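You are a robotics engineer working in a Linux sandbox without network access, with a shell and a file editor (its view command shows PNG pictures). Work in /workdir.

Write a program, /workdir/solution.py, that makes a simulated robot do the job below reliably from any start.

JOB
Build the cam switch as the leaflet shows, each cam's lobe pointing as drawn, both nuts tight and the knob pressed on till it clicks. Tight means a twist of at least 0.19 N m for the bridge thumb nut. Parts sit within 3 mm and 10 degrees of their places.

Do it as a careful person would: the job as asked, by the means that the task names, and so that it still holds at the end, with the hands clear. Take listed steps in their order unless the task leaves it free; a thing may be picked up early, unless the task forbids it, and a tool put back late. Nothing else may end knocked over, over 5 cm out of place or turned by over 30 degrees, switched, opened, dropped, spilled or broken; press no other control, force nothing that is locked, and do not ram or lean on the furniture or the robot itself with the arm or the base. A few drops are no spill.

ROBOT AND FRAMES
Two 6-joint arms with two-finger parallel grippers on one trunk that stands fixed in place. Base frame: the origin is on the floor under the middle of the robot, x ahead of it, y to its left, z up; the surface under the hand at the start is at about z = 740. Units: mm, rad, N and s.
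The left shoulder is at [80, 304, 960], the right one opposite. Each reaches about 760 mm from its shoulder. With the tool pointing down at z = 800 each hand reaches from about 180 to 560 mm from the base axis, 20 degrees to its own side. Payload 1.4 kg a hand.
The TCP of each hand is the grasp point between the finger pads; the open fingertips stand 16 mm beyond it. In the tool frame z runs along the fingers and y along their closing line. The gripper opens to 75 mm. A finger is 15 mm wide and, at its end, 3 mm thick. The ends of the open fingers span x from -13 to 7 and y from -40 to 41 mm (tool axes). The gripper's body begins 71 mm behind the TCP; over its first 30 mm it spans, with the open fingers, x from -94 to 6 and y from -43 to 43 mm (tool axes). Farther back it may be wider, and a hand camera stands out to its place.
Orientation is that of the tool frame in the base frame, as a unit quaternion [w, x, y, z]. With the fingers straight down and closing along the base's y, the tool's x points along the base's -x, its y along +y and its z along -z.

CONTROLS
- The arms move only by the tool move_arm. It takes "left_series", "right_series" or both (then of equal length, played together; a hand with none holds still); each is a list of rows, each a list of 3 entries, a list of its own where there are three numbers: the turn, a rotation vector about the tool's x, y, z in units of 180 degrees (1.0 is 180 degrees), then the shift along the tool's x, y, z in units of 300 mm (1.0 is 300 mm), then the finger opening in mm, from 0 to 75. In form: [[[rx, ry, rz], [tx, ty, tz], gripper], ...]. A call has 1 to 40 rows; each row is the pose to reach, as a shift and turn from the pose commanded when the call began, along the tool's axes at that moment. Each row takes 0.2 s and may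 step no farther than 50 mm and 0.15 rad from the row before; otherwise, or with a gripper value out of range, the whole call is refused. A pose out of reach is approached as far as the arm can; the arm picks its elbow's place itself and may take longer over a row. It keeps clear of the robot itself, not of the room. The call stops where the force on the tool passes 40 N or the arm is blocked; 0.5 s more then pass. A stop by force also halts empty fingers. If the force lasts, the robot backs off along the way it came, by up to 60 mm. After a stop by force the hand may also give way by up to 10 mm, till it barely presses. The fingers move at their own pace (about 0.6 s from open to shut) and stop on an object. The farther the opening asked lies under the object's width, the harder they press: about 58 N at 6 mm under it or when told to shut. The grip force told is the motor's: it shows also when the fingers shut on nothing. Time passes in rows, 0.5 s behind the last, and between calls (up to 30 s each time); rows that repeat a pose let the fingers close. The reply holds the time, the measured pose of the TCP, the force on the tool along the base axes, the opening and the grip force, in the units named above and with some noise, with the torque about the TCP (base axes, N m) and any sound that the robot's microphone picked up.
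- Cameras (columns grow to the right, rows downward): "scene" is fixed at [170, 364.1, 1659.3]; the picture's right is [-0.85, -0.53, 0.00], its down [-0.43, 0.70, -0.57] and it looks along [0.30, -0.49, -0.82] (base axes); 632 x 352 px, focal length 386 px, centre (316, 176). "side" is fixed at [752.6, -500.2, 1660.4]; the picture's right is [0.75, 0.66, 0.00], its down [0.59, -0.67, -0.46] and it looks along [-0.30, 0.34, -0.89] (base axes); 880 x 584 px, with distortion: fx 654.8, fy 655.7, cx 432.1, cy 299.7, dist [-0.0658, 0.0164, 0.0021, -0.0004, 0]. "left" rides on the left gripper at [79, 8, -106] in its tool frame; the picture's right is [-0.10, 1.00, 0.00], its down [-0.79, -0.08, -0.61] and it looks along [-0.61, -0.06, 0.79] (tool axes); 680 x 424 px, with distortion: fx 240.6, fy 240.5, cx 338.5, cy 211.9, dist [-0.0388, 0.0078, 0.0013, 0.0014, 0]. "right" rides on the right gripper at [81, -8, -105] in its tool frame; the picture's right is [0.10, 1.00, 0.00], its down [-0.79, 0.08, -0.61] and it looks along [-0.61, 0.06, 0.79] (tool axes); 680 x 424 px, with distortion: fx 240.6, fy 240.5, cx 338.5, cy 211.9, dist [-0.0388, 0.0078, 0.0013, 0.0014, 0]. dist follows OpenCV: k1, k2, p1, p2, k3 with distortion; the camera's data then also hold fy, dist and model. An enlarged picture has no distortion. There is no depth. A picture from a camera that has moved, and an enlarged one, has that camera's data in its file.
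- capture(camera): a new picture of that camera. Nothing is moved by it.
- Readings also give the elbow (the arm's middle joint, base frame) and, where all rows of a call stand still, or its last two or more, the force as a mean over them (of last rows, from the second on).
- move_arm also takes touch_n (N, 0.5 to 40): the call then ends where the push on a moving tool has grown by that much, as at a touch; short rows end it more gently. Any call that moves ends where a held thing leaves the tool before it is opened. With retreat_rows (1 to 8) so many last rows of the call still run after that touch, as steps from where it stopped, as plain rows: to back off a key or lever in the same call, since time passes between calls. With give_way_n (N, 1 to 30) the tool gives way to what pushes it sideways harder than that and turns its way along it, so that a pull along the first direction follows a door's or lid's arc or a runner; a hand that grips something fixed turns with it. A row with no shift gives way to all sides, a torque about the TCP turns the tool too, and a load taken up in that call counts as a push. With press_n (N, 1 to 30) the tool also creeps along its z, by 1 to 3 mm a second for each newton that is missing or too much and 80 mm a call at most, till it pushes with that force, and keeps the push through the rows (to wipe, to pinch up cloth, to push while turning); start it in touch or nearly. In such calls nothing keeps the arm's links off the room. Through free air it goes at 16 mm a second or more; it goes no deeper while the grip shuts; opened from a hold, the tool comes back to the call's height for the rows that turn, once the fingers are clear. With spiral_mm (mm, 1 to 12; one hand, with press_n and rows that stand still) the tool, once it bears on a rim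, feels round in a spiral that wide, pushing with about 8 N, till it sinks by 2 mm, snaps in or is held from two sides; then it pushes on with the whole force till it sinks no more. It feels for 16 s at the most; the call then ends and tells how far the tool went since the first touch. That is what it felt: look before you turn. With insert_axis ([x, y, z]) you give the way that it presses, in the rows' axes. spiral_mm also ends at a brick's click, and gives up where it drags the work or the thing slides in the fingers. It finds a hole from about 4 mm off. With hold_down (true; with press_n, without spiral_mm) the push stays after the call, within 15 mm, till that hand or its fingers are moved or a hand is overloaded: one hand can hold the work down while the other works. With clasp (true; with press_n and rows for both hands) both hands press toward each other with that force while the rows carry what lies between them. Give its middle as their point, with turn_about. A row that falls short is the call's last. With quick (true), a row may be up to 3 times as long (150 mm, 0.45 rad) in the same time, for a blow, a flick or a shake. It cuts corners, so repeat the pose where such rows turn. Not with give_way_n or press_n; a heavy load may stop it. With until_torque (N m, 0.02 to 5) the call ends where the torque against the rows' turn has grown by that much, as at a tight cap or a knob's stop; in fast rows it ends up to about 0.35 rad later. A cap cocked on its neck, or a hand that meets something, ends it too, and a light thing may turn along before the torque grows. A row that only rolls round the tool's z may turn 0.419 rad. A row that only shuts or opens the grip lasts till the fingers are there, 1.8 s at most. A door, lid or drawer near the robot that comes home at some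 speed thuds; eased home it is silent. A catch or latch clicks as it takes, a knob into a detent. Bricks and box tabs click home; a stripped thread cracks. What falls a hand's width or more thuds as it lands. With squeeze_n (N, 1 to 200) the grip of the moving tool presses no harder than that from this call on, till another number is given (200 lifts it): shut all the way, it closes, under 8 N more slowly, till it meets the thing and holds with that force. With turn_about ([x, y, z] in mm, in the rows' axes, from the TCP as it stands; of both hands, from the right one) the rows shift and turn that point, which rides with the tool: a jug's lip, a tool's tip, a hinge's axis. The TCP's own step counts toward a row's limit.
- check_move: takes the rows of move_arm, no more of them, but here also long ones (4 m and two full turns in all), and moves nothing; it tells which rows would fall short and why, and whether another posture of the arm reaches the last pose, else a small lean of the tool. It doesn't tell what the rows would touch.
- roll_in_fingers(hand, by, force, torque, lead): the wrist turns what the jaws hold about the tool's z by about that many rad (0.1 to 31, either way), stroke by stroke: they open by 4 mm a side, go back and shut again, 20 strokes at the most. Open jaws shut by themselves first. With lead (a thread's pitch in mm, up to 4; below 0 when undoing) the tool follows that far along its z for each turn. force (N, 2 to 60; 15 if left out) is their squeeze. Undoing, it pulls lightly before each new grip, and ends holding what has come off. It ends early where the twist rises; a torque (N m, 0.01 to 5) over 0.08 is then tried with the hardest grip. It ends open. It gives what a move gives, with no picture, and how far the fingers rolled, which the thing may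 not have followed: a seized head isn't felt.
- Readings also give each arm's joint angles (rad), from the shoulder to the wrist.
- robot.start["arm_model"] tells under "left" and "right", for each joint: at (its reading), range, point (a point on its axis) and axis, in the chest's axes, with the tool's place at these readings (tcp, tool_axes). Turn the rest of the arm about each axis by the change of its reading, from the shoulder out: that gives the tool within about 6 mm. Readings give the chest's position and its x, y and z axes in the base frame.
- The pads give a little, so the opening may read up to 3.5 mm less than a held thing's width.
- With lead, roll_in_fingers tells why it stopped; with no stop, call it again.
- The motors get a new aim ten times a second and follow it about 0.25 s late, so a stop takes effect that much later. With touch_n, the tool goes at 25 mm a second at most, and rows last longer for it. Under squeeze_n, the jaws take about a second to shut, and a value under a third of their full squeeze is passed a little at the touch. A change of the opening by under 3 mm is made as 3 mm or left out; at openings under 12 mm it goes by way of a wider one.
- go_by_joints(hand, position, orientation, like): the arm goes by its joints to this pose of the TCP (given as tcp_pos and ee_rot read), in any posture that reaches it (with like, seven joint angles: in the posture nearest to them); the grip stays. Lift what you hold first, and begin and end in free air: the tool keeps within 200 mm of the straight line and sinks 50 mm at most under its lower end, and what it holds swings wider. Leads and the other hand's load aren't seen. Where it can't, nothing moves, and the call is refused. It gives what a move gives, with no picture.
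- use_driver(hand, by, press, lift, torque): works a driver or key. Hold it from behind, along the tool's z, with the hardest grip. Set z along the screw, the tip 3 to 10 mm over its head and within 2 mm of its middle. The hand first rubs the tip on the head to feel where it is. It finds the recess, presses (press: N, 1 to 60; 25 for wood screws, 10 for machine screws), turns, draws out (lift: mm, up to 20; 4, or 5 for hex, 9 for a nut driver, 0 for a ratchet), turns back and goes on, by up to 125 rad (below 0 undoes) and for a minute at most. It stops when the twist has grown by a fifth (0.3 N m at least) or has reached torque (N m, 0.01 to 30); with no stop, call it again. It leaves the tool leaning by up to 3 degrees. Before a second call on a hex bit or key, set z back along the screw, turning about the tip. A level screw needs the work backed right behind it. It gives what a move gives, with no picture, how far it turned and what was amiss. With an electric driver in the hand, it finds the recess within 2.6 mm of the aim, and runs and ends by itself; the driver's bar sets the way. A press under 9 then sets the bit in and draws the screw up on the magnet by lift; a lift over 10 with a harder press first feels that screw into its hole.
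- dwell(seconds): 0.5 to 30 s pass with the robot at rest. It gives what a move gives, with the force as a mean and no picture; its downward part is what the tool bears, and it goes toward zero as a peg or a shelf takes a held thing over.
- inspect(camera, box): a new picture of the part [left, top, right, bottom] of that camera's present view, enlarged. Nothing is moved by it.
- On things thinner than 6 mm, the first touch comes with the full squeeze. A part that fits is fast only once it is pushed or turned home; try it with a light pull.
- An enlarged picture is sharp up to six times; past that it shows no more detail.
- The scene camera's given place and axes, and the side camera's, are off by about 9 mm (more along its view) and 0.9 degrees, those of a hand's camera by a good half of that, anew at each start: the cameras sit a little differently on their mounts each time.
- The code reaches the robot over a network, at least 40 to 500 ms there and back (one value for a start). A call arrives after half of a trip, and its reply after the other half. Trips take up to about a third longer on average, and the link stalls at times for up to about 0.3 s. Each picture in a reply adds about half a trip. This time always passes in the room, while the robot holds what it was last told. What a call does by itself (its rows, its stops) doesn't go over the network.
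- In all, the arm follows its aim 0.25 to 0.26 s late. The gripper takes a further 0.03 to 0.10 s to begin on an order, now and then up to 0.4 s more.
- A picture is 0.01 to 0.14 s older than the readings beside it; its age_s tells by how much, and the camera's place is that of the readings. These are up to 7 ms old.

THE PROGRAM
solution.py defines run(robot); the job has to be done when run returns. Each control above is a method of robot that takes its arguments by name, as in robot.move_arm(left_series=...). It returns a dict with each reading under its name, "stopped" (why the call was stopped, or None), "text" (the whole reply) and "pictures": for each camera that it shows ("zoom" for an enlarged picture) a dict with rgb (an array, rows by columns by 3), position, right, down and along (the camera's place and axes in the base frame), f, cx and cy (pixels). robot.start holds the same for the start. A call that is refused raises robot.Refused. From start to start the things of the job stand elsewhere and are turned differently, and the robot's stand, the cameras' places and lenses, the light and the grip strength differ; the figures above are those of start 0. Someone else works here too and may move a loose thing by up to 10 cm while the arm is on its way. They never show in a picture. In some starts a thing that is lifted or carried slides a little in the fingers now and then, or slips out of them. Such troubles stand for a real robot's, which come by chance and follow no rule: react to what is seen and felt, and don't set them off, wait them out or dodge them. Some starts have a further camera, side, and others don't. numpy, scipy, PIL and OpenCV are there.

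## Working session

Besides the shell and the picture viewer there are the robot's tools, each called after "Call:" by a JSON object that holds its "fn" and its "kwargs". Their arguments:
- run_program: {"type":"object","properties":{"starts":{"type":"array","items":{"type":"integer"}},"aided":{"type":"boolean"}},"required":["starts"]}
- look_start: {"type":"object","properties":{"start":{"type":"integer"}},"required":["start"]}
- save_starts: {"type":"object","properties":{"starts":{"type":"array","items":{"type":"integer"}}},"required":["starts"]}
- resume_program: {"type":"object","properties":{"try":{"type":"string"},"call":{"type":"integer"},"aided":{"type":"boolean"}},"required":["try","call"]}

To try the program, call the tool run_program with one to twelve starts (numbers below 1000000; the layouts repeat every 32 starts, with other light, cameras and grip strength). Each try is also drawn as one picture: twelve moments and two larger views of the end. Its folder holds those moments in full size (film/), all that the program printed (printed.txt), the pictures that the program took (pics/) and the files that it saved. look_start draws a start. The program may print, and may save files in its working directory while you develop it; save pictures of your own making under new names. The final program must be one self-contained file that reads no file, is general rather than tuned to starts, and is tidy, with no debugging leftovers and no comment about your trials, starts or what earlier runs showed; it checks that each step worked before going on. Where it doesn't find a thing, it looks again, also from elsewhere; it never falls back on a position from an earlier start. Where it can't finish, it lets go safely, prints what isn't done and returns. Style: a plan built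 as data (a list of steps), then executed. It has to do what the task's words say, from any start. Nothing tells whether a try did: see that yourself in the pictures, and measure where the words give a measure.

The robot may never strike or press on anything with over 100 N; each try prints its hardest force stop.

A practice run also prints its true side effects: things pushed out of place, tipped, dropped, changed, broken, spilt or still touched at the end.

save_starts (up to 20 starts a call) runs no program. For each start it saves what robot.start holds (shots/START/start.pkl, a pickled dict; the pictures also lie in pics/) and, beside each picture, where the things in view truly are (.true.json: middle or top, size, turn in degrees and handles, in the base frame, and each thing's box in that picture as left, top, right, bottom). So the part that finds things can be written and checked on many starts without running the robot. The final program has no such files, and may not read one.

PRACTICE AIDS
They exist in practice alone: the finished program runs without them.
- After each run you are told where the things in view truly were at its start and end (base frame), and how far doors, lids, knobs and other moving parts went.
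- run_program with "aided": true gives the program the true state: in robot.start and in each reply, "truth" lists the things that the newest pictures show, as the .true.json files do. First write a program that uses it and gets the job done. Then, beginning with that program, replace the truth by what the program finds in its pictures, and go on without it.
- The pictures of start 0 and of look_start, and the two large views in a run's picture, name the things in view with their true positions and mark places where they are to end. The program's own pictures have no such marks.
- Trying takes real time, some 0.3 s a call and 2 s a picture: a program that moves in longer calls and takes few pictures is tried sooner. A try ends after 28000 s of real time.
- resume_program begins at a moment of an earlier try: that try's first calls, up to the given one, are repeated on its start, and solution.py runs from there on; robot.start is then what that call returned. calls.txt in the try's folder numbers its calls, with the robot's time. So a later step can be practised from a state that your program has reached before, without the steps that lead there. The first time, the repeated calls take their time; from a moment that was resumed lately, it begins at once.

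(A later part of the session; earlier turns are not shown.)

```bash
cd /workdir; cat src/80_build.py
```

```text
# ---------------------------------------------------------------- building

TRIES = 30  # moves for each step: rests on the table, checks and repairs included
SEARCHES = 4  # of the whole table
LOOKOUTS = [(290, 22, 520), (215, 0, 320)]  # the camera's x, the tool's tilt and the x of what it overlooks
PITCH = 1.0
TIGHT, ENOUGH = 0.36, 0.28  # N m: the twist aimed at, and that which will do where something gives


class Builder:
    def __init__(self, robot):
        self.setbacks = Trouble, robot.Refused, ValueError, cv2.error  # the last two come of pictures that fit nothing
        self.hands = [Hand(robot, side) for side in ("left", "right")]
        self.number = 0  # of the step in hand
        self.route = None
        self.base_lost = False
        self.rest = None  # the pose in which the part was set down
        self.last_seen = None  # the y at which it was last seen or held
        self.placer = None  # the hand that has brought it to its posts
        self.last_hold = None  # that hand's grip, its opening and the height that it can reach down to
        self.tried = []  # the tool poses with which it could not be taken
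        self.searches = 0  # how often it has been looked for in vain
        self.misses = []  # the heights over the tips at which it was seen to stop in the present grip

    @property
    def step(self):
        return PLAN[self.number]

    @property
    def kind(self):
        return self.step.kind

    @property
    def holder(self):
        return next((hand for hand in self.hands if hand.grip is not None), None)

    @property
    def clicked(self):
        return any(sound in hand.sounds for hand in self.hands for sound in ("snap", "click"))

    def build(self):
        try:
            calibrate(self.hands)
            while self.number < len(PLAN):
                self.do_step()
                self.number += 1
            print("The cam switch is built.")
        except self.setbacks as trouble:
            print(f"Stopped: {trouble}. Not done:", ", ".join(step.kind.name for step in PLAN[self.number:]))
        for _ in range(3):
            if self.attempt(self.withdraw):
                break

    def do_step(self):
        self.route = Route(self.hands, self.number)
        self.rest = self.last_seen = self.placer = None
        self.tried, self.searches = [], 0
        for hand in self.hands:
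            hand.sounds = ""
        if not any(self.attempt(self.advance) for _ in range(TRIES) if self.searches < SEARCHES):
            raise Trouble(f"the {self.kind.name} could not be fitted")

    def attempt(self, action):
        try:
            for hand in self.hands:
                if hand.grip is not None and (hand.width < 8 or hand.opening > 0):
                    hand.grip, self.last_seen = None, hand.tool[1, 3]
                if hand.grip is None and hand.opening == 0:
                    hand.set_opening(hand.width + 12)
            return action()
        except self.setbacks as trouble:
            trace('TROUBLE', trouble if isinstance(trouble, Trouble) else traceback.format_exc())
            print(f"Trying again: {trouble}.")
            return False

    def advance(self):
        """Does what the state of things asks for next. Says whether the step is done."""
        if self.base_lost:
            self.find_base_again()
        if self.placer and not self.holder:
            height = self.find_on_posts(self.placer)
            if height is not None:
                return self.step.finish(self, height)
            self.placer = None
        hand = self.holder or self.fetch()
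        cost, spun, drop = self.route.seating(hand)
        detour, tool, rest = self.route.resting(hand)
        trace('route', self.number, hand.side, cost, drop, detour)
        if cost > detour or not hand.grip_seen or len(self.misses) > 9:
            self.route.doubt(hand)
            self.set_down(hand, tool, rest)
        else:
            hand.grip = spun @ hand.grip
            self.thread(hand, drop)
            self.slide(hand, drop)
        return False

    def withdraw(self):
        if self.holder:
            self.set_down(self.holder, *self.route.resting(self.holder)[1:])
        for hand in self.hands:
            hand.park()
        return True

    def use(self, hand):
        """Gets the other arm out of the way."""
        for other in self.hands:
            if other is not hand:
                other.park()
        return hand

    # ---- seeing

    def screens(self, hand):
        return [hand.fingers(), (assembly(self.number), hand.base)]

    def sightings(self):
        """Yields (hand, pose, surroundings) for parts of the step's kind, looking from more and more places."""
        kind, (left, right) = self.kind, self.hands
        rest, self.rest = self.rest, None
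        if rest is not None:
            yield None, rest, bare_table
        side = 1 if kind in (BARRIER, SWITCH, NUT) else -1
        ys = [left.base[1, 3] + side * aside for aside in (255, 0, -255, 450, -450)]
        for y, (x, tilt, middle) in product(ys if self.last_seen is None else [self.last_seen] + ys, LOOKOUTS):
            forth, aside = ring(35, SEARCHES - 1, start=60)[self.searches - 1] if self.searches else (0, 0)
            hand, R = left if y > 0 else right, pointing(0, tilt)
            eyes = [x + forth, y + 2 * aside, 1070] - np.outer(np.arange(0, 120, 20), UP)
            stands = pose(eyes - R @ hand.mount[:3, 3], R)
            stands = stands[hand.slack(stands) > 0.03]
            if not len(stands):
                continue
            self.use(hand).travel(stands[0], 75)
            survey = Survey(hand.look(level(rect(340, 520, (middle, y)), TABLE)), self.screens(hand), y)
            for place in survey.places(kind):
                view = hand.look(span(place, kind.radius + 12))
                T, score = recognise(kind, view, place, 6 + kind.radius / 2, self.screens(hand))
                trace('spot', kind.name, place, score, score > 0 and has_colour(kind, view, T, survey.table_tone))
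                if score > GOOD_FIT - 0.04 * self.searches and has_colour(kind, view, T, survey.table_tone):
                    yield hand, T, survey.surroundings(kind, T)

    def spot_again(self, hand, T, radius):
        """Measures a loose part from near by."""
        kind, middle = self.kind, at(T, self.kind.middle)
        view = hand.look(span(middle, 0.8 * kind.radius + radius))
        found, score = track(kind.shape, [view], T, radius, self.screens(hand), rz([0, -8, 8]))
        if score < 0.6:
            other = recognise(kind, view, middle, radius, self.screens(hand))
            found, score = other if score_of(other) > max(score + 0.03, GOOD_FIT) else (found, score)
        trace('again', score, at(found, kind.middle) - middle, np.degrees(turn_of(found @ inv(T))))
        if score < GOOD_FIT - 0.06 * min(3, len(self.tried)):
            raise Trouble(f"the {kind.name} is no longer where it was seen")
        return kind.like(found, T)

    def see_grip(self, hand, view=None):
        """Measures how the part sits in the fingers."""
        kind, hand.grip_seen = self.kind, False
        if hand.width < 8:
            raise Trouble(f"the {kind.name} has slipped out")
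        view = view or hand.look(at(hand.tool @ inv(hand.grip), kind.middle + 1.5 * (kind.shape.corners - kind.middle)))
        guess, screens = hand.tool @ inv(hand.grip), self.screens(hand)
        fits = [kind.fit(view, guess, (6, 3, 3), screens)]
        if fits[0][1] < 0.7:
            guesses = search(kind.shape, kind.slid(view, hand.tool, hand.grip), view, view.f / 12, 3, screens)
            fits += [kind.fit(view, T, (12, 6, 3, 3), screens) for T in guesses[:15 if kind.long else 5]]
        T, score = max(fits, key=lambda found: found[1] + 0.03 * (found is fits[0])
                       - 0.002 * degrees_of(inv(guess) @ kind.like(found[0], guess)))
        trace(' grip', score, hand.width, (inv(guess) @ T)[:3, 3], np.degrees(turn_of(inv(guess) @ T)))
        if score < 0.45:
            raise Trouble(f"the {kind.name} cannot be made out in the hand")
        hand.grip, hand.grip_seen = inv(kind.like(T, guess)) @ hand.tool, True

    def see_base(self, hand):
        """Measures the base, and the part in the hand over it. Gives a close picture of the posts and the part."""
        step = self.step
        part = hand.base @ step.seat if hand.grip is None else hand.tool @ inv(hand.grip)
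        tips = at(hand.base, span(np.r_[step.seat[:2, 3], step.tip - 8], 20))
        views = [hand.look(at(hand.base, BASE_SPAN)), hand.look(np.vstack([tips, at(part, step.kind.shape.corners)]))]
        screens = [hand.fingers(), (step.kind.shape, part if hand.grip is None else hand.tool @ inv(hand.grip))]
        shape, guess, spread = assembly(self.number), levelled(hand.base), [20, 20, 3, 0.6, 0.6, 8]
        T, score = track(shape, views, guess, 15, screens, spread=spread)
        if score < 0.58:
            wider = track(shape, views, guess, 30, screens, rz([0, -5, 5, -10, 10]), spread)
            T, score = max([(T, score), wider], key=score_of)
        trace(' base', score, at(T, step.seat[:3, 3]) - at(hand.base, step.seat[:3, 3]), np.degrees(turn_of(inv(hand.base) @ T)))
        if score < 0.53:
            self.base_lost = True
            raise Trouble("the base is not where it was")
        hand.base = T
        if hand.grip is not None:
            self.see_grip(hand, views[-1])
        return views[-1]

    def find_base_again(self):
        hand = self.use(self.holder or self.placer or self.hands[0])
        moved = levelled(find_base(hand, assembly(self.number))[1]) @ inv(levelled(hand.base))
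        moved[2, 3] = 0
        for hand in self.hands:
            hand.base = moved @ hand.base
        self.route, self.base_lost = Route(self.hands, self.number), False

    def height_on_posts(self, hand):
        """How high over its seat the part is seen on its posts, or None."""
        step, view = self.step, self.see_base(hand)
        guesses = [hand.base @ shifted(step.seat, UP * height) for height in np.arange(0, step.travel, 4)]
        guesses += search(step.kind.shape, guesses, view, view.f / 40, 3, self.screens(hand))[:2]
        spread = [0.7, 0.7, 4, 1, 1, 2]
        fits = [fit([(step.kind.shape, view)], T, (9, 5, 3, 3), self.screens(hand), spread) for T in guesses]
        T, score = max(fits, key=score_of)
        *aside, height = (inv(hand.base @ step.seat) @ T)[:3, 3]
        trace('SEAT', self.number, score, np.r_[aside, height], np.degrees(turn_of(inv(hand.base @ step.seat) @ T)))
        return height if score > 0.52 and norm(aside) < 3.5 else None

    def find_on_posts(self, hand):
        """The same, looking from other sides if need be."""
        height, middle = self.height_on_posts(hand), at(hand.base @ self.step.seat, self.kind.middle)
        for yaw in (-40, 40, 0):
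            stand = hand.climb(viewing(hand, middle, heading(middle - hand.chain.foot) + yaw, 15, 230))[-1]
            if height is None and hand.slack(stand) > 0:
                hand.travel(stand, 60)
                height = self.height_on_posts(hand)
        return height

    def held(self, hand):
        """The held part's pose relative to its seat, in the base's axes."""
        M = inv(hand.base) @ hand.tool @ inv(hand.grip)
        return pose(M[:3, 3] - self.step.seat[:3, 3], M[:3, :3] @ self.step.seat[:3, :3].T)

    def over_seat(self, hand, height, grip=None):
        """The tool's pose with the part that high over its seat."""
        return hand.base @ shifted(self.step.seat, UP * height) @ (hand.grip if grip is None else grip)

    # ---- taking and setting down

    def fetch(self):
        """Finds a part and takes it; gives the hand that holds it."""
        for seer, T, surroundings in self.sightings():
            options = [(hand, *self.route.grasp(hand, T, surroundings, self.tried)) for hand in self.hands]
            hand, cost, tool, opening = min(options, key=lambda option: option[1] + 0.2 * (option[0] is not seer))
            trace('fetch', self.kind.name, hand.side, np.array([o[1] for o in options]), T[:3, 3], lean(T @ pose(R=rx(180))), lean(tool), opening)
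            if np.isfinite(cost):
                self.last_seen, self.misses = T[1, 3], []
                try:
                    self.take(self.use(hand), T, surroundings, tool, opening)
                except self.setbacks:
                    self.tried.append(tool)
                    raise
                return hand
        self.searches += 1
        raise Trouble(f"no {self.kind.name} is found within reach")

    def take(self, hand, T, surroundings, tool, opening):
        hand.travel(shifted(tool, upward(tool) * 38), min(75, opening + 14))
        T = self.spot_again(hand, T, 22)
        cost, tool, opening = self.route.grasp(hand, T, surroundings, self.tried, hand.tool)
        if not np.isfinite(cost):
            raise Trouble(f"there is no room to take the {self.kind.name}")
        way, grip = upward(tool), inv(T) @ tool
        hand.glide(shifted(tool, way * 30), hand.swung(tool, 7), opening=opening)
        for _ in range(3):
            T = self.spot_again(hand, T, 6)
            tools = T @ self.kind.spins @ grip
            tool = tools[angles(tools, hand.tool).argmin()]
            if degrees_of(inv(hand.tool) @ tool) > 25:
                self.rest = T
                raise Trouble(f"the {self.kind.name} lies otherwise than it seemed")
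            if hand.line_up(tool, PAD, 1.5):
                break
        for extra in (1, 2.5, 4):
            left = at(hand.tool, PAD)[2] - at(tool, PAD)[2]
            if left > 1:
                hand.sink(left + extra)
                trace('sunk', left, at(hand.tool, PAD) - at(tool, PAD))
        hand.shut()
        hand.grip, hand.load = inv(T) @ hand.tool, self.kind.shape.corners
        hand.grip[:3, 3] -= hand.grip[:3, 1] * (hand.grip[:3, 1] @ (hand.grip[:3, 3] - grip[:3, 3]))
        hand.grip = self.kind.swung(hand.grip)
        trace('closed', hand.width, hand.reply[hand.side + '_grasp_force'])
        if hand.width < 8:
            hand.set_opening(opening)
        hand.glide(shifted(hand.tool, way * 40))
        if hand.opening > 0:
            raise Trouble(f"the fingers missed the {self.kind.name}")
        self.see_grip(hand)

    def let_go(self, hand, rise):
        hand.set_opening(min(75, hand.width + 12))
        hand.grip = None
        hand.glide(shifted(hand.tool, UP * rise))

    def set_down(self, hand, tool, rest):
        hand.travel(shifted(tool, UP * 12))
        hand.glide(shifted(tool, UP * -4), free=False)
        trace('down', hand.tool[:3, 3] - tool[:3, 3])
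        self.rest, self.last_seen, self.placer = rest, tool[1, 3], None
        self.let_go(hand, 35)

    # ---- fitting

    def thread(self, hand, drop):
        """Gets the held part started on its posts."""
        step, planned = self.step, hand.grip
        hand.travel(hand.swung(self.over_seat(hand, step.travel), 2.5 * HOVER))
        self.placer, self.last_hold = hand, (hand.grip, hand.width + 12, drop)
        self.see_base(hand)
        for patience in range(20):
            if norm((inv(planned) @ hand.grip)[:3, 3]) > 5 or degrees_of(inv(planned) @ hand.grip) > 7:
                raise Trouble(f"the {self.kind.name} has slid in the fingers")
            entry, point = shifted(self.over_seat(hand, step.travel - 0.5), self.allowance(hand)), inv(hand.grip)[:3, 3]
            steps, shifts = hand.steps_to(entry, point)
            gap, tilt = -shifts[1, 2], degrees_between((hand.forward(hand.q + steps) @ inv(entry))[:3, 2], UP)
            trace('gap', gap, self.held(hand)[:2, 3], np.degrees(turn_of(self.held(hand))), tilt)
            if not 3 < gap < HOVER + 6 or tilt > 3 or np.abs(steps[WRIST]).max() > np.radians(1.5):
                hand.glide(hand.swung(entry, 10 + max(0, 3 - gap) / 2), free=gap > 3)
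            elif hand.line_up(entry, point, step.play * (1 + patience / 20), self.kind.reach):
                hand.sink(gap + 9)
                if self.entered(hand):
                    return
                self.misses.append(self.held(hand)[2, 3] - step.travel)
                hand.glide(shifted(hand.tool, UP * HOVER))
            self.see_base(hand)
        raise Trouble(f"the {self.kind.name} does not go over its posts")

    def allowance(self, hand):
        """How far aside to aim after misses: the height that the part stopped at shows how far it was misjudged."""
        if not self.misses:
            return np.zeros(3)
        sight = (hand.tool @ inv(hand.grip) - hand.tool @ hand.mount)[:3, 3]
        error = np.median(self.misses) + 0.7
        along = np.clip((error - np.clip(error, -0.5, 0.5)) * sight[:2] / sight[2], -1.3, 1.3)
        count = len(self.misses)
        return np.r_[along * (count % 4 > 0) + ring(0.7, 5)[2 * count % 5] * (count > 2), 0]

    def entered(self, hand):
        """Whether the part is seen well on its posts; where that is in doubt it is pushed on first."""
        step = self.step
        for push in (8, 10, 0):
            self.see_base(hand)
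            held = self.held(hand)
            trace('entered', held[:3, 3] - UP * step.travel, np.degrees(turn_of(held)))
            if held[2, 3] > step.travel - 2 or norm(held[:2, 3]) > 3.5 or degrees_of(held) > 7:
                return False
            if held[2, 3] < max(step.travel - 4.5, step.stop + 2.5):
                return True
            if push:
                hand.glide(self.over_seat(hand, held[2, 3] - push), free=False)
        return False

    def slide(self, hand, drop):
        """Guides the part down its posts as far as the hand can follow, centring it where it catches, and lets go."""
        stalls = 0
        try:
            while stalls < 3 and (height := self.held(hand)[2, 3]) > drop + 2.5:
                hand.glide(self.over_seat(hand, max(height - 16, drop)), free=False)
                trace('slide', self.held(hand)[:3, 3], np.degrees(turn_of(self.held(hand))))
                if self.held(hand)[2, 3] > max(height - 1.5, drop + 2.5):
                    stalls += 1
                    hand.sink(-3)
                    self.see_base(hand)
                    lower = self.over_seat(hand, self.held(hand)[2, 3] - 2)
                    hand.line_up(lower, inv(hand.grip)[:3, 3], 0.4, self.kind.reach)
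                    hand.sink(7 + 2 * stalls)
                    trace('stall', self.held(hand)[:3, 3], np.degrees(turn_of(self.held(hand))))
        finally:
            self.let_go(hand, self.step.travel + 2 * HOVER - self.held(hand)[2, 3])

    def straddle(self, hand, grip, opening, height):
        """Brings the open fingers round the part where it is on its posts."""
        self.placer = self.use(hand)
        hand.travel(self.over_seat(hand, self.step.travel + HOVER, grip), opening)
        self.see_base(hand)
        hand.glide(self.over_seat(hand, height, grip), free=False)

    def settle(self, height):
        """A sliding part is done once it is down; one that has caught is taken again and guided on."""
        if height < 2:
            return True
        hand, (grip, opening, drop) = self.placer, self.last_hold
        self.straddle(hand, grip, opening, height)
        hand.shut()
        hand.grip = grip
        self.see_base(hand)
        self.slide(hand, min(drop, height - 3))
        return False

    def screw_home(self, height):
        """Runs the nut down with a light grip, stroke by stroke, and then tightens it."""
        (hand, grips), height = best_stroke(self.hands, self.step, 10), max(height, 0)
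        gain = PITCH * STROKE_STEP * (len(grips) - 1) / 360
        middle = len(grips) // 2
        self.straddle(hand, grips[middle], 38, height)
        hand.follow(self.over_seat(hand, height, grips[middle::-1]))
        for _ in range(int(1.5 * height / gain / 5) + 3):
            needed, low = int((max(height, 0) + 0.2) / gain) + 1, height
            for count in range(min(needed, 5)):
                stroke = self.over_seat(hand, max(0, height - count * gain), grips)
                hand.shut(20)
                hand.follow(stroke, free=False, push=4)
                trace('stroke', hand.width, hand.twist)
                hand.set_opening(38)
                hand.follow(stroke[::-1])
            tight = needed <= 5 and self.tighten(hand, self.over_seat(hand, 0, grips))
            height = self.height_on_posts(hand)
            if height is None or tight:
                break
        hand.follow(self.over_seat(hand, low, grips[:middle + 1]))
        hand.glide(shifted(hand.tool, UP * 2 * HOVER))
        return tight and height is not None and abs(height) < 1.8

    def tighten(self, hand, stroke):
        """One stroke with the full grip, feeling the twist after each few degrees. Says whether it got tight."""
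        hand.shut()
        twists = []
        for tool in stroke[1:]:
            hand.follow([tool], free=False, push=8)
            twists.append(hand.twist)
            tight = twists[-1] > TIGHT or len(twists) > 3 and min(twists[-4:]) > ENOUGH
            if tight:
                print(f"The {self.kind.name} holds against {twists[-1]:.2f} N m.")
                break
        trace('tighten', np.array(twists))
        hand.set_opening(38)
        hand.follow(stroke[len(twists)::-1])
        return tight

    def press_home(self, height):
        """Presses the knob harder and harder till it clicks. It is done when after that it is seen to be down."""
        if self.clicked and height < 1:
            print("The knob has clicked home.")
            return True
        hand, grips = best_stroke(self.hands, self.step, 1)
        self.straddle(hand, grips[len(grips) // 2], 38, height)
        hand.shut()
        q = hand.q
        for force in range(10, 44, 4):
            hand.send([q + hand.pressing(q, force)] * 4)
            trace('press', force, hand.reply[hand.side + '_force'], hand.reply.get("heard"))
            if self.clicked:
                break
        self.let_go(hand, 2 * HOVER)
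        return False
```

View /workdir/runs/037_start116/film.png

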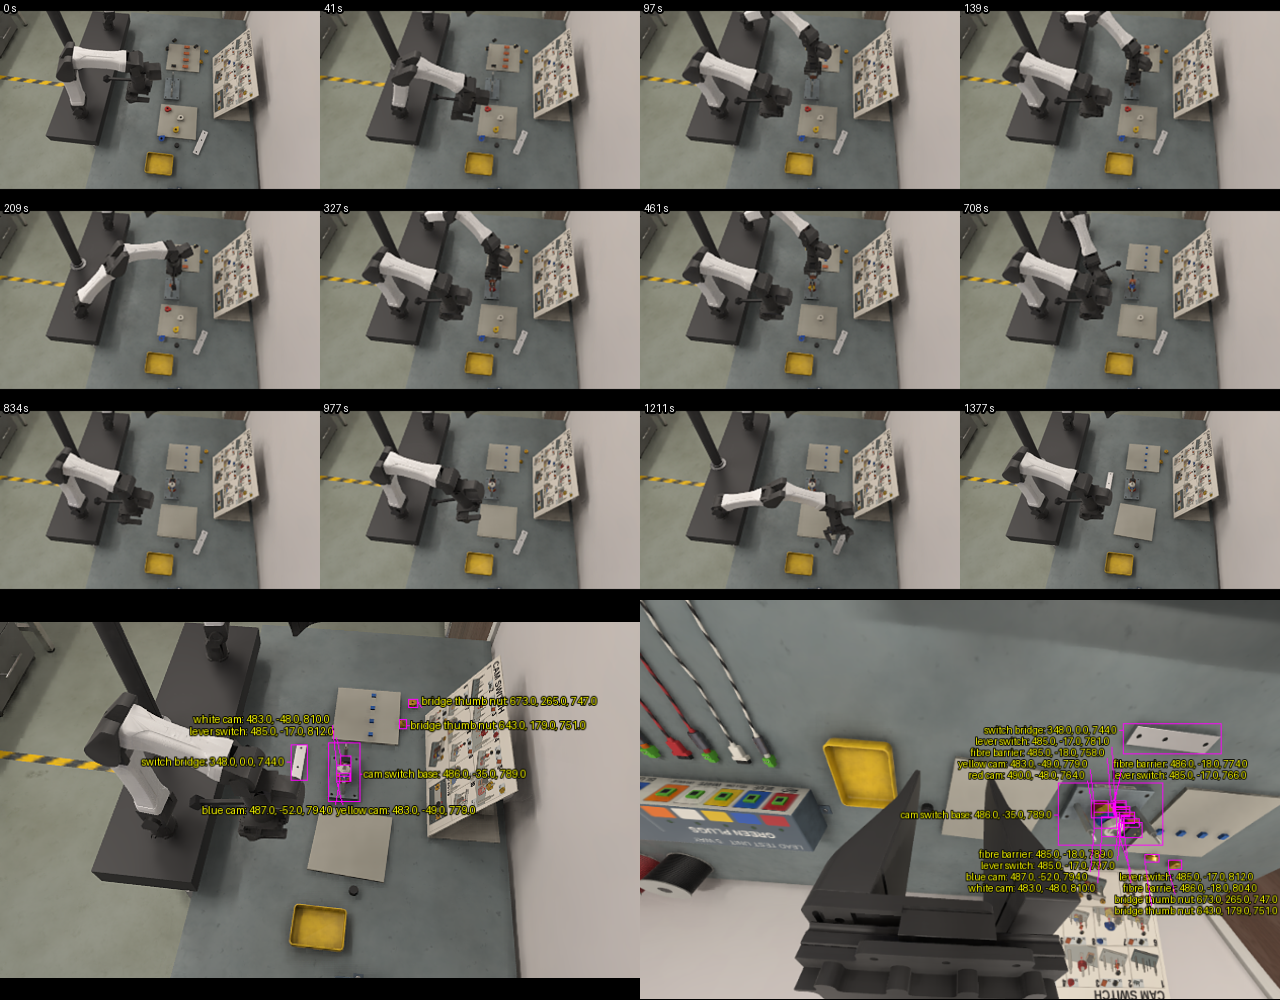

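```bash
cd /workdir; sed -n '487,503p;588,640p' runs/037_start116/trace.txt; cat dev/q5.py
```

```text
[528 798] === step 12 bridge
[531 805] spot bridge [ 643.82 -339.05  753.  ] 0.82 True
[531 805] fetch bridge right [ inf 7.64] [ 656.62 -341.03  737.62] 1.2 49.48 60.0
[533 814] again 0.84 [1.54 4.1  5.1 ] [ 0.    0.13 -0.25]
[533 814] TROUBLE there is no room to take the bridge
[536 819] spot bridge [ 641.43 -342.4   753.  ] 0.73 True
[536 819] fetch bridge left [inf inf] [ 655.25 -340.01  738.33] 1.28 178.72 45.7
[537 819] spot bridge [ 467.57 -445.37  753.  ] 0.37 False
[538 819] spot bridge [ 647.13 -339.7   753.  ] 0.75 True
[538 819] fetch bridge left [inf inf] [ 655.12 -339.98  738.39] 1.29 178.71 45.7
[541 834] spot bridge [ 635.76 -334.9   753.  ] 0.72 True
[541 834] fetch bridge right [ inf 7.59] [ 651.28 -338.74  737.17] 1.28 41.83 60.0
[541 834] TROUBLE a place is out of the right arm's reach
[544 843] spot bridge [ 641.14 -342.3   753.  ] 0.72 True
[544 843] fetch bridge right [ inf 8.28] [ 655.22 -339.83  737.97] 1.25 49.71 60.0
[546 855] again 0.84 [3.05 2.22 4.96] [ 0.34 -0.15  0.05]
[546 855] TROUBLE there is no room to take the bridge
[658 1219] spot bridge [ 640.19 -343.32  753.  ] 0.73 True
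[658 1219] fetch bridge right [  inf 28.96] [ 654.34 -340.79  737.77] 1.31 49.77 60.0
[660 1231] again 0.84 [3.92 5.91 4.94] [ 0.47 -0.16  0.33]
[660 1231] TROUBLE there is no room to take the bridge
[663 1236] spot bridge [ 641.15 -343.57  753.  ] 0.73 True
[663 1236] fetch bridge right [  inf 30.19] [ 654.79 -340.51  738.18] 1.16 49.63 60.0
[665 1248] again 0.83 [3.75 5.89 4.39] [ 0.36 -0.22  0.35]
[665 1248] TROUBLE there is no room to take the bridge
[668 1253] spot bridge [ 640.74 -343.39  753.  ] 0.73 True
[668 1253] fetch bridge right [  inf 30.95] [ 654.13 -341.01  738.31] 1.28 49.76 60.0
[670 1265] again 0.84 [4.22 4.51 4.19] [ 0.46 -0.25  0.22]
[670 1265] TROUBLE there is no room to take the bridge
[673 1270] spot bridge [ 640.88 -342.74  753.  ] 0.73 True
[673 1270] fetch bridge right [  inf 32.08] [ 654.53 -340.47  738.19] 1.2 49.66 60.0
[675 1282] again 0.66 [8.09 3.53 2.15] [ 0.1  -1.93  0.8 ]
[677 1285] again 0.8 [-0.55  2.01  2.11] [0.15 2.46 1.72]
[677 1285]   lineup 0 8.25 [ 0.25  1.32 -1.44 -2.17] -2.49
[678 1286]   lineup 1 1.9 [ 0.26 -0.52 -0.07 -0.37] -2.58
[679 1287]   lineup 2 1.95 [ 0.28 -0.54  0.07 -0.42] -2.82
[681 1288] again 0.77 [ 0.49 -0.5   0.08] [-0.04 -0.38  0.16]
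[681 1288]   lineup 0 1.34 [ 0.32 -0.38  0.07 -0.4 ] -3.16
[682 1291] sunk 2.59 [-0.98  0.1   0.73]
[683 1292] closed 0.0 40.1
[685 1296] TROUBLE the fingers missed the bridge
[688 1301] spot bridge [ 656.15 -346.51  753.  ] 0.78 True
[688 1301] fetch bridge right [ inf 7.31] [ 669.84 -343.92  737.39] 0.95 37.62 60.0
[690 1311] again 0.85 [3.43 5.64 4.11] [-0.09  0.16 -0.07]
[692 1314] again 0.87 [ 0.24  0.27 -0.04] [-0.07  0.27 -0.01]
[692 1314]   lineup 0 2.76 [ 0.9  -0.44 -0.43  0.36] -9.33
[693 1315]   lineup 1 0.6 [ 0.87 -0.   -0.12  0.26] -9.13
[694 1315] again 0.88 [ 0.11 -0.42  0.31] [ 0.01 -0.27  0.05]
[694 1315]   lineup 0 0.47 [ 0.9  -0.03 -0.05  0.26] -9.42
[695 1318] sunk 9.37 [ 0.33 -0.53  1.63]
[696 1320] sunk 1.63 [ 0.33 -0.33  1.53]
[697 1322] sunk 1.53 [ 0.3  -0.65  1.43]
[698 1323] closed 0.0 37.8
[700 1327] TROUBLE the fingers missed the bridge
[703 1331] spot bridge [ 341.62 -499.35  753.  ] 0.45 False
[704 1331] spot bridge [ 668.82 -345.79  753.  ] 0.75 True
[704 1331] fetch bridge right [ inf 5.96] [ 679.68 -337.91  737.91] 0.34 42.22 60.0
[706 1343] again 0.87 [3.38 3.76 3.28] [-0.43 -0.17 -0.52]
[708 1346] again 0.86 [0.81 2.4  0.08] [ 0.01 -0.16 -0.03]
[708 1346]   lineup 0 5.35 [ 0.76 -0.46 -1.2   1.02] -8.1
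[709 1347]   lineup 1 1.3 [ 0.72 -0.14 -0.33  0.09] -7.67
[710 1347] again 0.86 [ 0.04 -1.27  0.23] [-0.   -0.09 -0.07]
[710 1347]   lineup 0 1.44 [ 0.8  -0.33 -0.03 -0.04] -8.51
[711 1350] sunk 7.83 [-0.73 -0.07  1.79]
[712 1352] sunk 1.79 [-1.05  0.03  0.28]
[713 1353] closed 29.0 52.3
[715 1355]  grip 0.86 29.0 [-11.28  -1.38   0.25] [-0.54 -0.76  2.54]
[715 1355] route 12 right 3.0 0.0 2.52
[719 1368] down [ 0.04  1.75 -0.92]
from lg import *
run=sys.argv[1]; ns=[int(x) for x in sys.argv[2:]]
st,L=load(run)
class R0:
    def __init__(s,st): s.start=st
def state_at(n):
    S=[e for e in L if e[1]=='note' and 'state' in e[2] and e[3]['n']>n][0][2]['state']
    hands=[Hand(R0(st),s) for s in('left','right')]
    for h,s in zip(hands,S['hands']): vars(h).update(s)
    return S['number'],hands
def why(hand,number,grip,width):
    step=PLAN[number]; out=[]
    for sp in step.kind.spins[:2]:
        T=step.seat@sp@grip
        sl=[float(hand.slack(hand.base@shifted(T,UP*z))) for z in (0,step.travel+2*HOVER)]
        c,d=seatings(hand,number,(sp@grip)[None],width)
        out.append(f"pad {at(grip,PAD)} z {grip[:3,2]} lean {lean(hand.base@T):.0f} slack {np.round(sl,3)} q {hand.joints(hand.base@shifted(T,UP*(step.travel+2*HOVER)))} cost {c.min():.2f} drop {d[0,0]:.1f} most {step.most_drop:.1f}")
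    return '\n     '.join(out)
if __name__=='__main__':
  for n in ns:
    number,hands=state_at(n); h=[h for h in hands if h.grip is not None][0]; kind=PLAN[number].kind
    print(n,h.side,why(h,number,h.grip,h.width+2))
    G=kind.grips; i=np.unravel_index(((G[...,:3,:3]*h.grip[:3,:3]).sum((-1,-2))-0.02*norm((G@[*PAD,1])[...,:3]-at(h.grip,PAD),axis=-1)).argmax(),G.shape[:2])
    print('  nominal',i,why(h,number,G[i],kind.jaw_data[0][i[0],0]))
```

```bash
cd /workdir; cat src/27_kinds.py; cat src/40_hand.py
```

```text
# ---------------------------------------------------------------- the kinds of parts

PAD = np.array([1.5, 0, 10.5])  # the middle of the pads' ends in the tool frame
ROLLS = np.arange(0, 360, 6)
ALONG_X, ALONG_Y, ALONG_Z = rz(90), rz(0), rx(90)  # frames whose y is a closing line
ROUND = rz(np.arange(0, 360, 15))


@dataclass(frozen=True, eq=False)
class Kind:
    name: str
    shape: Shape
    tone: tuple  # brightness, red against blue and green against both, as logarithms relative to the table's
    tolerance: tuple
    area: float  # as seen from above
    jaws: list  # (middle, closing line, width, half the height of the gripped faces, cost)
    spins: np.ndarray  # poses in its own frame that look and serve alike
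    faces: list  # (turn, degrees by which it may be off and still drop onto that face)
    askew: int = 0  # how many of the last jaws meet it askew, so that it swings round into the first

    @cached_property
    def middle(self):
        return (self.shape.corners.min(0) + self.shape.corners.max(0)) / 2

    @property
    def round(self):
        return len(self.spins) > 2

    @cached_property
    def radius(self):
        return norm(self.shape.corners - self.middle, axis=1).max()

    @property
    def long(self):
        return self.radius > 40

    @property
    def reach(self):
        """How far out the holes lie that its heading has to bring over their posts."""
        return 0 if self.round else 0.6 * self.radius

    @cached_property
    def grips(self):
        """Tool poses in the part's frame, by jaw, side and roll."""
        return np.array([pose(middle) @ pose(R=line @ side @ ry(ROLLS)) @ pose(-PAD)
                         for middle, line, *_ in self.jaws for side in rz([0, 180])])

    @cached_property
    def jaw_data(self):
        """Width, half height and cost, in step with the grips."""
        return np.repeat([jaw[2:] for jaw in self.jaws], 2, axis=0).T[..., None]

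    @cached_property
    def held_as(self):
        """For each row of the grips, the row that it has become once the fingers are shut."""
        return np.r_[:2 * (len(self.jaws) - self.askew), [0, 1] * self.askew].astype(int)

    def swung(self, grip):
        """The grip once the part has swung round in the closing fingers."""
        skew = wrapped(2 * heading(grip[:3, 1]) - 180) / 2 if self.askew else 0
        return about(at(grip, PAD), rz(-skew)) @ grip

    def like(self, T, other):
        """The pose T; that of a round part is spun to match the other."""
        M = inv(T) @ other
        return T @ pose(R=spin(2, np.arctan2(M[1, 0] - M[0, 1], M[0, 0] + M[1, 1]))) if self.round else T

    def facing(self, view, T):
        """How squarely it shows its flat side, from 0 to 1."""
        return 1 if self.round else abs(unit(T[:3, 3] - view.camera[:3, 3]) @ T[:3, 2])

    def slid(self, view, tool, grip):
        """The poses into which it may have slid from a grip and in which it can be made out."""
        if self.long:
            poses = tool @ about(PAD, ry(range(-40, 41, 4))) @ inv(grip)
            poses = [T @ pose([along, 0, 0]) for T in poses for along in range(-20, 21, 4)]
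        else:
            poses = [tool @ about(PAD, ry(a) @ rz(b)) @ inv(grip)
                     for a in range(-40, 41, 10) for b in range(-24, 25, 12)]
        return [T for T in poses if self.facing(view, T) > (0.05 if self.long else 0.25)]

    def fit(self, view, guess, *details):
        """Fits it to a picture. Seen edge on, it has few edges and these fit anywhere, so they count less."""
        T, score = fit([(self.shape, view)], guess, *details)
        return T, score * min(1, 0.55 + 1.5 * self.facing(view, T))

    def lowest(self, T):
        return at(T, self.shape.corners)[:, 2].min()

    def foot(self, T):
        return np.r_[at(T, self.middle)[:2], self.lowest(T)]

    def lying(self, place, R):
        """The pose in which it is turned by R and stands on a place."""
        T = pose(place - R @ self.middle, R)
        return shifted(T, UP * (place[2] - self.lowest(T)))


def cam_kind(colour, tone, tolerance=(0.25, 0.3, 0.12)):
    jaws = [((3.6, 0, 6), ALONG_X, 37.2, 6, 0)]
    jaws += [((0, 0, 6), rz(skew), 30, 6, abs(skew) / 200) for skew in (0, -25, 25)]
    faces = [(rx(0), 24), (rx(180), 12)] + [(ry(90) @ rz(flank), 12) for flank in (-56, 56)]
    return Kind(f"{colour} cam", cam_shape(), tone, tolerance, 900, jaws, pose(R=rz([0])), faces)


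DARK = (-0.65, 0.04, -0.03), (0.22, 0.12, 0.06)
TIPPED = [(rx(0), 24), (ry(90), 12), (ry(-90), 12), (rx(180), 24)]
BARRIER = Kind("barrier", barrier_shape(), (0.1, 0.8, -0.12), (0.25, 0.25, 0.08), 720,
               [((0, 0, 2.5), ALONG_Y, 34, 2.5, 0), ((0, 0, 2.5), ALONG_X, 20, 2.5, 0.1)], pose(R=rz([0, 180])),
               [(rx(0), 24), (rx(180), 24), (ry(90), 6)])
SWITCH = Kind("switch", switch_shape(), *DARK, 600,
              [((0, 0, 5), ALONG_Y, 27.7, 5, 0), ((-2.5, 0, 5), ALONG_X, 25, 3, 4)]
              + [((0, 0, 5), rz(skew), 32, 5, 2.5) for skew in (-25, 25)],
              pose(R=rz([0])), [(rx(0), 24), (rx(180), 24), (ry(-90), 6), (ry(90), 0), (rx(90), 0), (rx(-90), 0)])
RED_CAM = cam_kind("red", (-0.23, 1.0, -0.48))
YELLOW_CAM = cam_kind("yellow", (0, 1.32, 0.44))
BLUE_CAM = cam_kind("blue", (-0.21, -0.94, -0.12))
WHITE_CAM = cam_kind("white", (0.52, 0.09, -0.01), (0.08, 0.06, 0.04))
BRIDGE = Kind("bridge", bridge_shape(), (0.42, 0.06, -0.04), (0.16, 0.045, 0.04), 4000,
              [((x, 0, 3.85), ALONG_Y, 29.7, 3.85, cost) for x, cost in ((-12, 0), (12, 0.1), (-33, 0.6), (33, 0.6))]
              + [((-12, 0, 3.85), rz(skew), 44, 3.85, 2.5) for skew in (-32, 32)],
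              pose([(0, 0, 0), (0, 0, 7.7)], rx([0, 180])), [(rx(0), 12)], askew=2)
NUT = Kind("thumb nut", nut_shape(), (0.05, 1.1, 0.3), (0.35, 0.35, 0.12), 560,
           [((0, 0, 10), ALONG_Y, 25, 4, 0), ((0, 0, 7.4), ALONG_Z, 14.8, 5, 0.5)], pose(R=ROUND),
           TIPPED + [(ry(47), 0), (ry(-47), 0)])
KNOB = Kind("knob", knob_shape(), *DARK, 600,
            [((0, 0, 9), ALONG_Y, 24.4, 3.5, 0), ((0, 0, 8), ALONG_Z, 16, 7, 0.5)], pose(R=ROUND), TIPPED)


# How far each joint's aim has to lead it before it moves, upward and downward in its reading,
# and how much farther for each metre that the arm is stretched out.
FRICTION = np.radians([[0.5, 0.55, 0.9, 0.95, 0.95, 0.8], [-0.5, -0.5, -1.15, -1.0, -0.95, -0.85]])
FRICTION_GROWTH = np.radians([[0, 2.45, 0, 0, 0, 0], [0, -3.3, 0, 0, 0, 0]])
# A one-row pulse moves a joint by this share of its size beyond a threshold.
PULSE_GAIN = np.array([1, 1, 1, 0.5, 0.48, 0.42])
PULSE_THRESHOLD = np.radians([0, 0, 0, 1.05, 1.3, 1.15])
STIFFNESS = np.array([80, 80, 80, 10, 10, 10])  # N m for each rad that a joint is off its aim
WRIST, FINE = [3, 4, 5], [1, 3, 4, 5]
CLEAR_HEIGHT = BASE_HEIGHT + STUD_TIP + 28  # nothing that travels hangs lower


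def camera_pose(picture):
    axes = np.array([picture["right"], picture["down"], picture["along"]]).T
    return pose(picture["position"], Rotation.from_matrix(axes).as_matrix())


def row_lengths(A, B):
    """How many rows of move_arm it takes from one pose to another."""
    return max(norm(B[:3, 3] - A[:3, 3]) / 48, norm(turn_of(inv(A) @ B)) / 0.145)


class Hand:
    """One arm with its gripper and camera. Poses given to and by it are true ones, not readings."""

    def __init__(self, robot, side):
        self.robot, self.side = robot, side
        self.sign = 1 if side == "left" else -1
        self.chain = Chain(robot.start, side)
        self.errors = np.zeros(15)  # joint offsets behind the tool's turn, those behind its place, a shift
        self.friction = np.zeros((2, 6))  # what this arm has beyond the usual
        self.thresholds = np.tile(PULSE_THRESHOLD, (2, 1))  # upward and downward
        self.sounds = ""  # what has been heard during its moves
        self.take_in(robot.start)
        self.aim = self.read
        self.drift = np.inf  # the calls since the aim was last known for sure
        self.opening = 75
        self.lens = robot.start["pictures"][side]
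        self.mount = self.stated_mount = inv(self.read) @ camera_pose(self.lens)
        self.looks = 0
        self.base = None  # where this hand last saw the base
        self.grip = None  # the tool's pose in the frame of the part that it holds
        self.load = None  # that part's corners
        self.grip_seen = False

    # ---- where it is

    def take_in(self, reply):
        self.read = pose(reply[self.side + "_tcp_pos"],
                         Rotation.from_quat(np.roll(reply[self.side + "_ee_rot"], -1)).as_matrix())
        self.width = reply[self.side + "_gripper_width"]
        self.sounds += str(reply.get("heard") or "")
        self.reply = reply

    @property
    def q(self):
        return self.chain.joints(self.read)

    @property
    def tool(self):
        return self.forward(self.q)

    def forward(self, q, errors=None):
        turned, placed, shift = np.split(self.errors if errors is None else errors, [6, 12])
        return pose(self.chain.forward(q + placed)[..., :3, 3] + shift, self.chain.forward(q + turned)[..., :3, :3])

    def joints(self, T):
        read = T
        for _ in range(3):
            q = self.chain.joints(read)
            read, got = self.chain.forward(q), self.forward(q)
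            read = pose(read[..., :3, 3] + T[..., :3, 3] - got[..., :3, 3], (read @ inv(got) @ T)[..., :3, :3])
        return self.chain.joints(read)

    def slack(self, T):
        return np.minimum(self.chain.slack(self.joints(T)), self.chain.slack(self.chain.joints(T)))

    # ---- seeing

    def look(self, points):
        """An enlarged picture of the place that the points span."""
        local = at(inv(self.tool @ self.mount), points)
        flat = np.clip(local[:, :2] / np.maximum(local[:, 2:], 1), -1.6, 1.6)
        square = (flat ** 2).sum(1, keepdims=True)
        k1, k2 = self.lens["dist"][:2]
        pixels = flat * (1 + k1 * square + k2 * square ** 2) * self.lens["f"] + [self.lens["cx"], self.lens["cy"]]
        size = np.array(self.lens["rgb"].shape[1::-1])
        low, high = np.clip(pixels.min(0), 0, size), np.clip(pixels.max(0), 0, size)
        half = np.maximum((high - low) / 2, size / 12)
        middle = np.clip((low + high) / 2, half, size - half)
        box = np.r_[middle - half, middle + half].round(1).tolist()
        picture = self.robot.inspect(camera=self.side, box=box)["pictures"]["zoom"]
        self.looks += 1
        self.stated_mount = blend(self.stated_mount, inv(self.read) @ camera_pose(picture), 1 / min(self.looks, 15))
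        self.read = camera_pose(picture) @ inv(self.stated_mount)
        return View(picture, self.tool @ self.mount)

    def fingers(self):
        """The gripper as a screen for fits."""
        return gripper_shape(round(self.width * 2) / 2), self.tool

    # ---- moving

    def send(self, aims, openings=None, **options):
        """Plays joint aims as rows, filled in and split into calls as the limits ask."""
        rows, last = [], self.aim
        for q, opening in zip(aims, [self.opening] * len(aims) if openings is None else openings):
            T = self.chain.forward(q)
            count = max(1, int(np.ceil(row_lengths(last, T))))
            rows += [(blend(last, T, k / count), opening) for k in range(1, count + 1)]
            last = T
        while rows:
            batch, rows = rows[:40], rows[40:]
            steps = [(inv(self.aim) @ T, opening) for T, opening in batch]
            series = [[(turn_of(S) / np.pi).tolist(), (S[:3, 3] / 300).tolist(), float(opening)]
                      for S, opening in steps]
            self.take_in(self.robot.move_arm(**{self.side + "_series": series}, **options))
            self.aim, self.opening = batch[-1]
            self.drift += 1
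            if self.reply["stopped"] or "out of reach" in self.reply["text"]:
                self.aim, self.drift = self.read, np.inf
                return False
        return True

    def ramp(self, poses, start, pace=0.8):
        """Joint aims that ease along poses from the joints at start, each leading its joint by the friction."""
        path = [start] + list(self.joints(np.array(poses)))
        read = self.chain.forward(np.array(path))
        marks = np.cumsum([0] + [row_lengths(A, B) + 1e-6 for A, B in zip(read, read[1:])])
        strides = np.r_[0.4, 0.8, np.ones(max(0, int(np.ceil(marks[-1] / pace - 2.1)))), 0.55, 0.25, 0.1]
        stops = np.cumsum(strides) / strides.sum() * marks[-1]
        qs = np.array([np.interp(stops, marks, joint) for joint in np.transpose(path)]).T
        aims, way, held = [], np.zeros(6), start.copy()
        for q in qs:
            due = np.abs(q - held) > np.radians(0.15)
            way[due], held[due] = np.sign(q - held)[due], q[due]
            leads = FRICTION + self.friction + FRICTION_GROWTH * self.chain.stretch(q) / 1000
            aims.append(q + np.select([way > 0, way < 0], leads))
        return aims + aims[-1:] * 2 + [qs[-1]]

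    def pressing(self, q, force):
        """How far the joints' aims have to lead for the pads to press down with that force."""
        heights = (self.chain.forward(q + 1e-3 * np.eye(7, 6)) @ [*PAD, 1])[:, 2]
        return force * (heights[6] - heights[:6]) / STIFFNESS

    @property
    def twist(self):
        """The lesser of two measures of the torque about the upright: the reading, and how far the wrist lags."""
        lag = self.chain.joints(self.aim)[5] - self.q[5]
        return min(abs(self.reply[self.side + "_ft_torque"][2]), abs(STIFFNESS[5] * lag))

    def follow(self, poses, free=True, opening=None, push=0):
        """Goes along poses, changing the opening at the highest. A free move also teaches the friction."""
        aims = self.ramp(poses, self.q)
        aims[:-1] = [q + self.pressing(q, push) for q in aims[:-1]]
        heights = self.chain.forward(np.array(aims))[:, 2, 3]
        risen = np.maximum.accumulate(heights > heights.max() - 8)
        if not self.send(aims, np.where(risen, self.opening if opening is None else opening, self.opening)):
            raise Trouble(f"the {self.side} arm was stopped on its way")
        if free:
            lead, short = aims[-2] - aims[-1], np.clip(aims[-1] - self.q, -0.008, 0.008)
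            self.friction = np.clip(self.friction + 0.2 * short * [lead > 0, lead < 0], -0.009, 0.009)

    @staticmethod
    def line(A, B):
        count = int(np.ceil(row_lengths(A, B) * 2)) + 1
        return [blend(A, B, k / count) for k in range(1, count + 1)]

    def glide(self, *goals, **options):
        """Goes along straight lines through the goals."""
        self.follow([T for A, B in zip([self.tool, *goals], goals) for T in self.line(A, B)], **options)

    def carrying_height(self, tools):
        """How high tools have to be for the hand and its load to pass over all that stands on the table."""
        points = HAND_OUTLINE if self.grip is None else np.vstack([HAND_OUTLINE, at(inv(self.grip), self.load)])
        return CLEAR_HEIGHT - (tools[..., 2, :3] @ points.T).min(-1)

    def drawn_in(self, poses, slack):
        """The poses, drawn in toward the shoulder only where they would not have that much slack."""
        inward = np.array([unit(way) for way in (self.chain.foot - poses[:, :3, 3]) * [1, 1, 0]])
        poses = shifted(poses[:, None], inward[:, None] * np.arange(0, 120, 3)[:, None])
        return list(poses[np.arange(len(poses)), np.argmax(np.minimum(self.slack(poses), min(0.01, slack)), 1)])

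    def climb(self, T):
        """Poses from T straight up to carrying height."""
        ups = np.arange(0, max(1, self.carrying_height(T) + 6 - T[2, 3]), 10)
        return self.drawn_in(shifted(T, np.outer(ups, UP)), self.slack(T))

    def travel(self, goal, opening=None):
        """Goes up, over everything that stands on the table and down to the goal."""
        if self.slack(goal) < -0.05:
            raise Trouble(f"a place is out of the {self.side} arm's reach")
        if self.drift > 30:
            self.send(self.ramp(self.climb(self.tool), self.q))
            self.fix_aim()
        up, down = self.climb(self.tool), self.climb(goal)[::-1]
        ends, share = np.array([up[-1], down[0]]), np.linspace(0, 1, 20)[1:-1]
        over = self.forward(np.c_[1 - share, share] @ self.joints(ends))
        over[:, 2, 3] = np.maximum(over[:, 2, 3], self.carrying_height(over).clip(min=ends[:, 2, 3].min()))
        self.follow(up + self.drawn_in(over, self.slack(ends).min()) + down, opening=opening)

    def fix_aim(self):
        """Rows count from the robot's own aim; after a stop or many calls it is set anew, in free air."""
        here = self.read
        try:
            self.take_in(self.robot.go_by_joints(
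                hand=self.side, position=here[:3, 3].tolist(), like=list(self.reply[self.side + "_joint angles"]),
                orientation=np.roll(Rotation.from_matrix(here[:3, :3]).as_quat(), 1).tolist()))
            self.aim, self.drift = here, 0
        except self.robot.Refused:
            pass

    def steps_to(self, goal, point):
        """Shoulder and wrist steps that bring a point of the tool and its heading to the goal's.

        Also gives how far each of these steps moves the point."""
        q, here = self.q, self.tool
        moves = np.array([np.r_[at(T, point) - at(here, point), turn_of(T @ inv(here))[2]]
                          for T in [*self.forward(q + np.eye(6)[FINE] * 1e-3), goal]])
        steps, shifts = np.zeros(6), np.zeros((6, 3))
        steps[FINE] = np.linalg.solve(moves[:4].T, moves[4]) * 1e-3
        shifts[FINE] = moves[:4, :3] * steps[FINE, None] * 1e3
        return steps, shifts

    def line_up(self, goal, point, tolerance, reach=12):
        """Nudges the wrist till the shoulder alone would bring the tool to the goal.

        Reach is how far the work extends from the point. Says whether it was lined up already."""
        for count in range(3):
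            steps, shifts = self.steps_to(goal, point)
            miss = norm(shifts[WRIST].sum(0)) + reach * abs(steps[5])
            trace('  lineup', count, miss, np.degrees(steps[FINE]), shifts[1, 2])
            if miss < tolerance:
                break
            steps[:3] = 0
            due = np.abs(steps) * [0, 0, 0, 250, 170, 45 + reach] > tolerance / 4
            ways, q = due * np.array([steps > 0, steps < 0]), self.q
            size = np.minimum(np.abs(steps) / PULSE_GAIN + (ways * self.thresholds).sum(0), np.radians(4.5))
            self.send([q + due * np.sign(steps) * size, q + due * steps])
            short = np.clip(np.sign(steps) * (q + steps - self.q) / PULSE_GAIN, -0.008, 0.008)
            self.thresholds = np.clip(self.thresholds + 0.4 * ways * short, *np.radians([0.4, 2.6]))
        return count == 0

    def swung(self, T, height):
        """Where the shoulder alone takes a tool pose when it lifts the fingertips by that height."""
        q, step = self.joints(T), np.eye(6)[1] * 1e-3
        return self.forward(q + step * height / (at(self.forward(q + step), PAD) - at(T, PAD))[2])

    def sink(self, depth):
        self.follow([self.swung(self.tool, -depth)], free=False)

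    def set_opening(self, opening, **options):
        self.send([self.q] * 2, [self.opening, opening], **options)

    def shut(self, squeeze=200):
        self.set_opening(0, squeeze_n=squeeze)

    def park(self):
        rest = pose([300, self.sign * 330, 960], pointing(0, 5))
        if norm(self.tool[:3, 3] - rest[:3, 3]) > 60:
            self.travel(rest)
```

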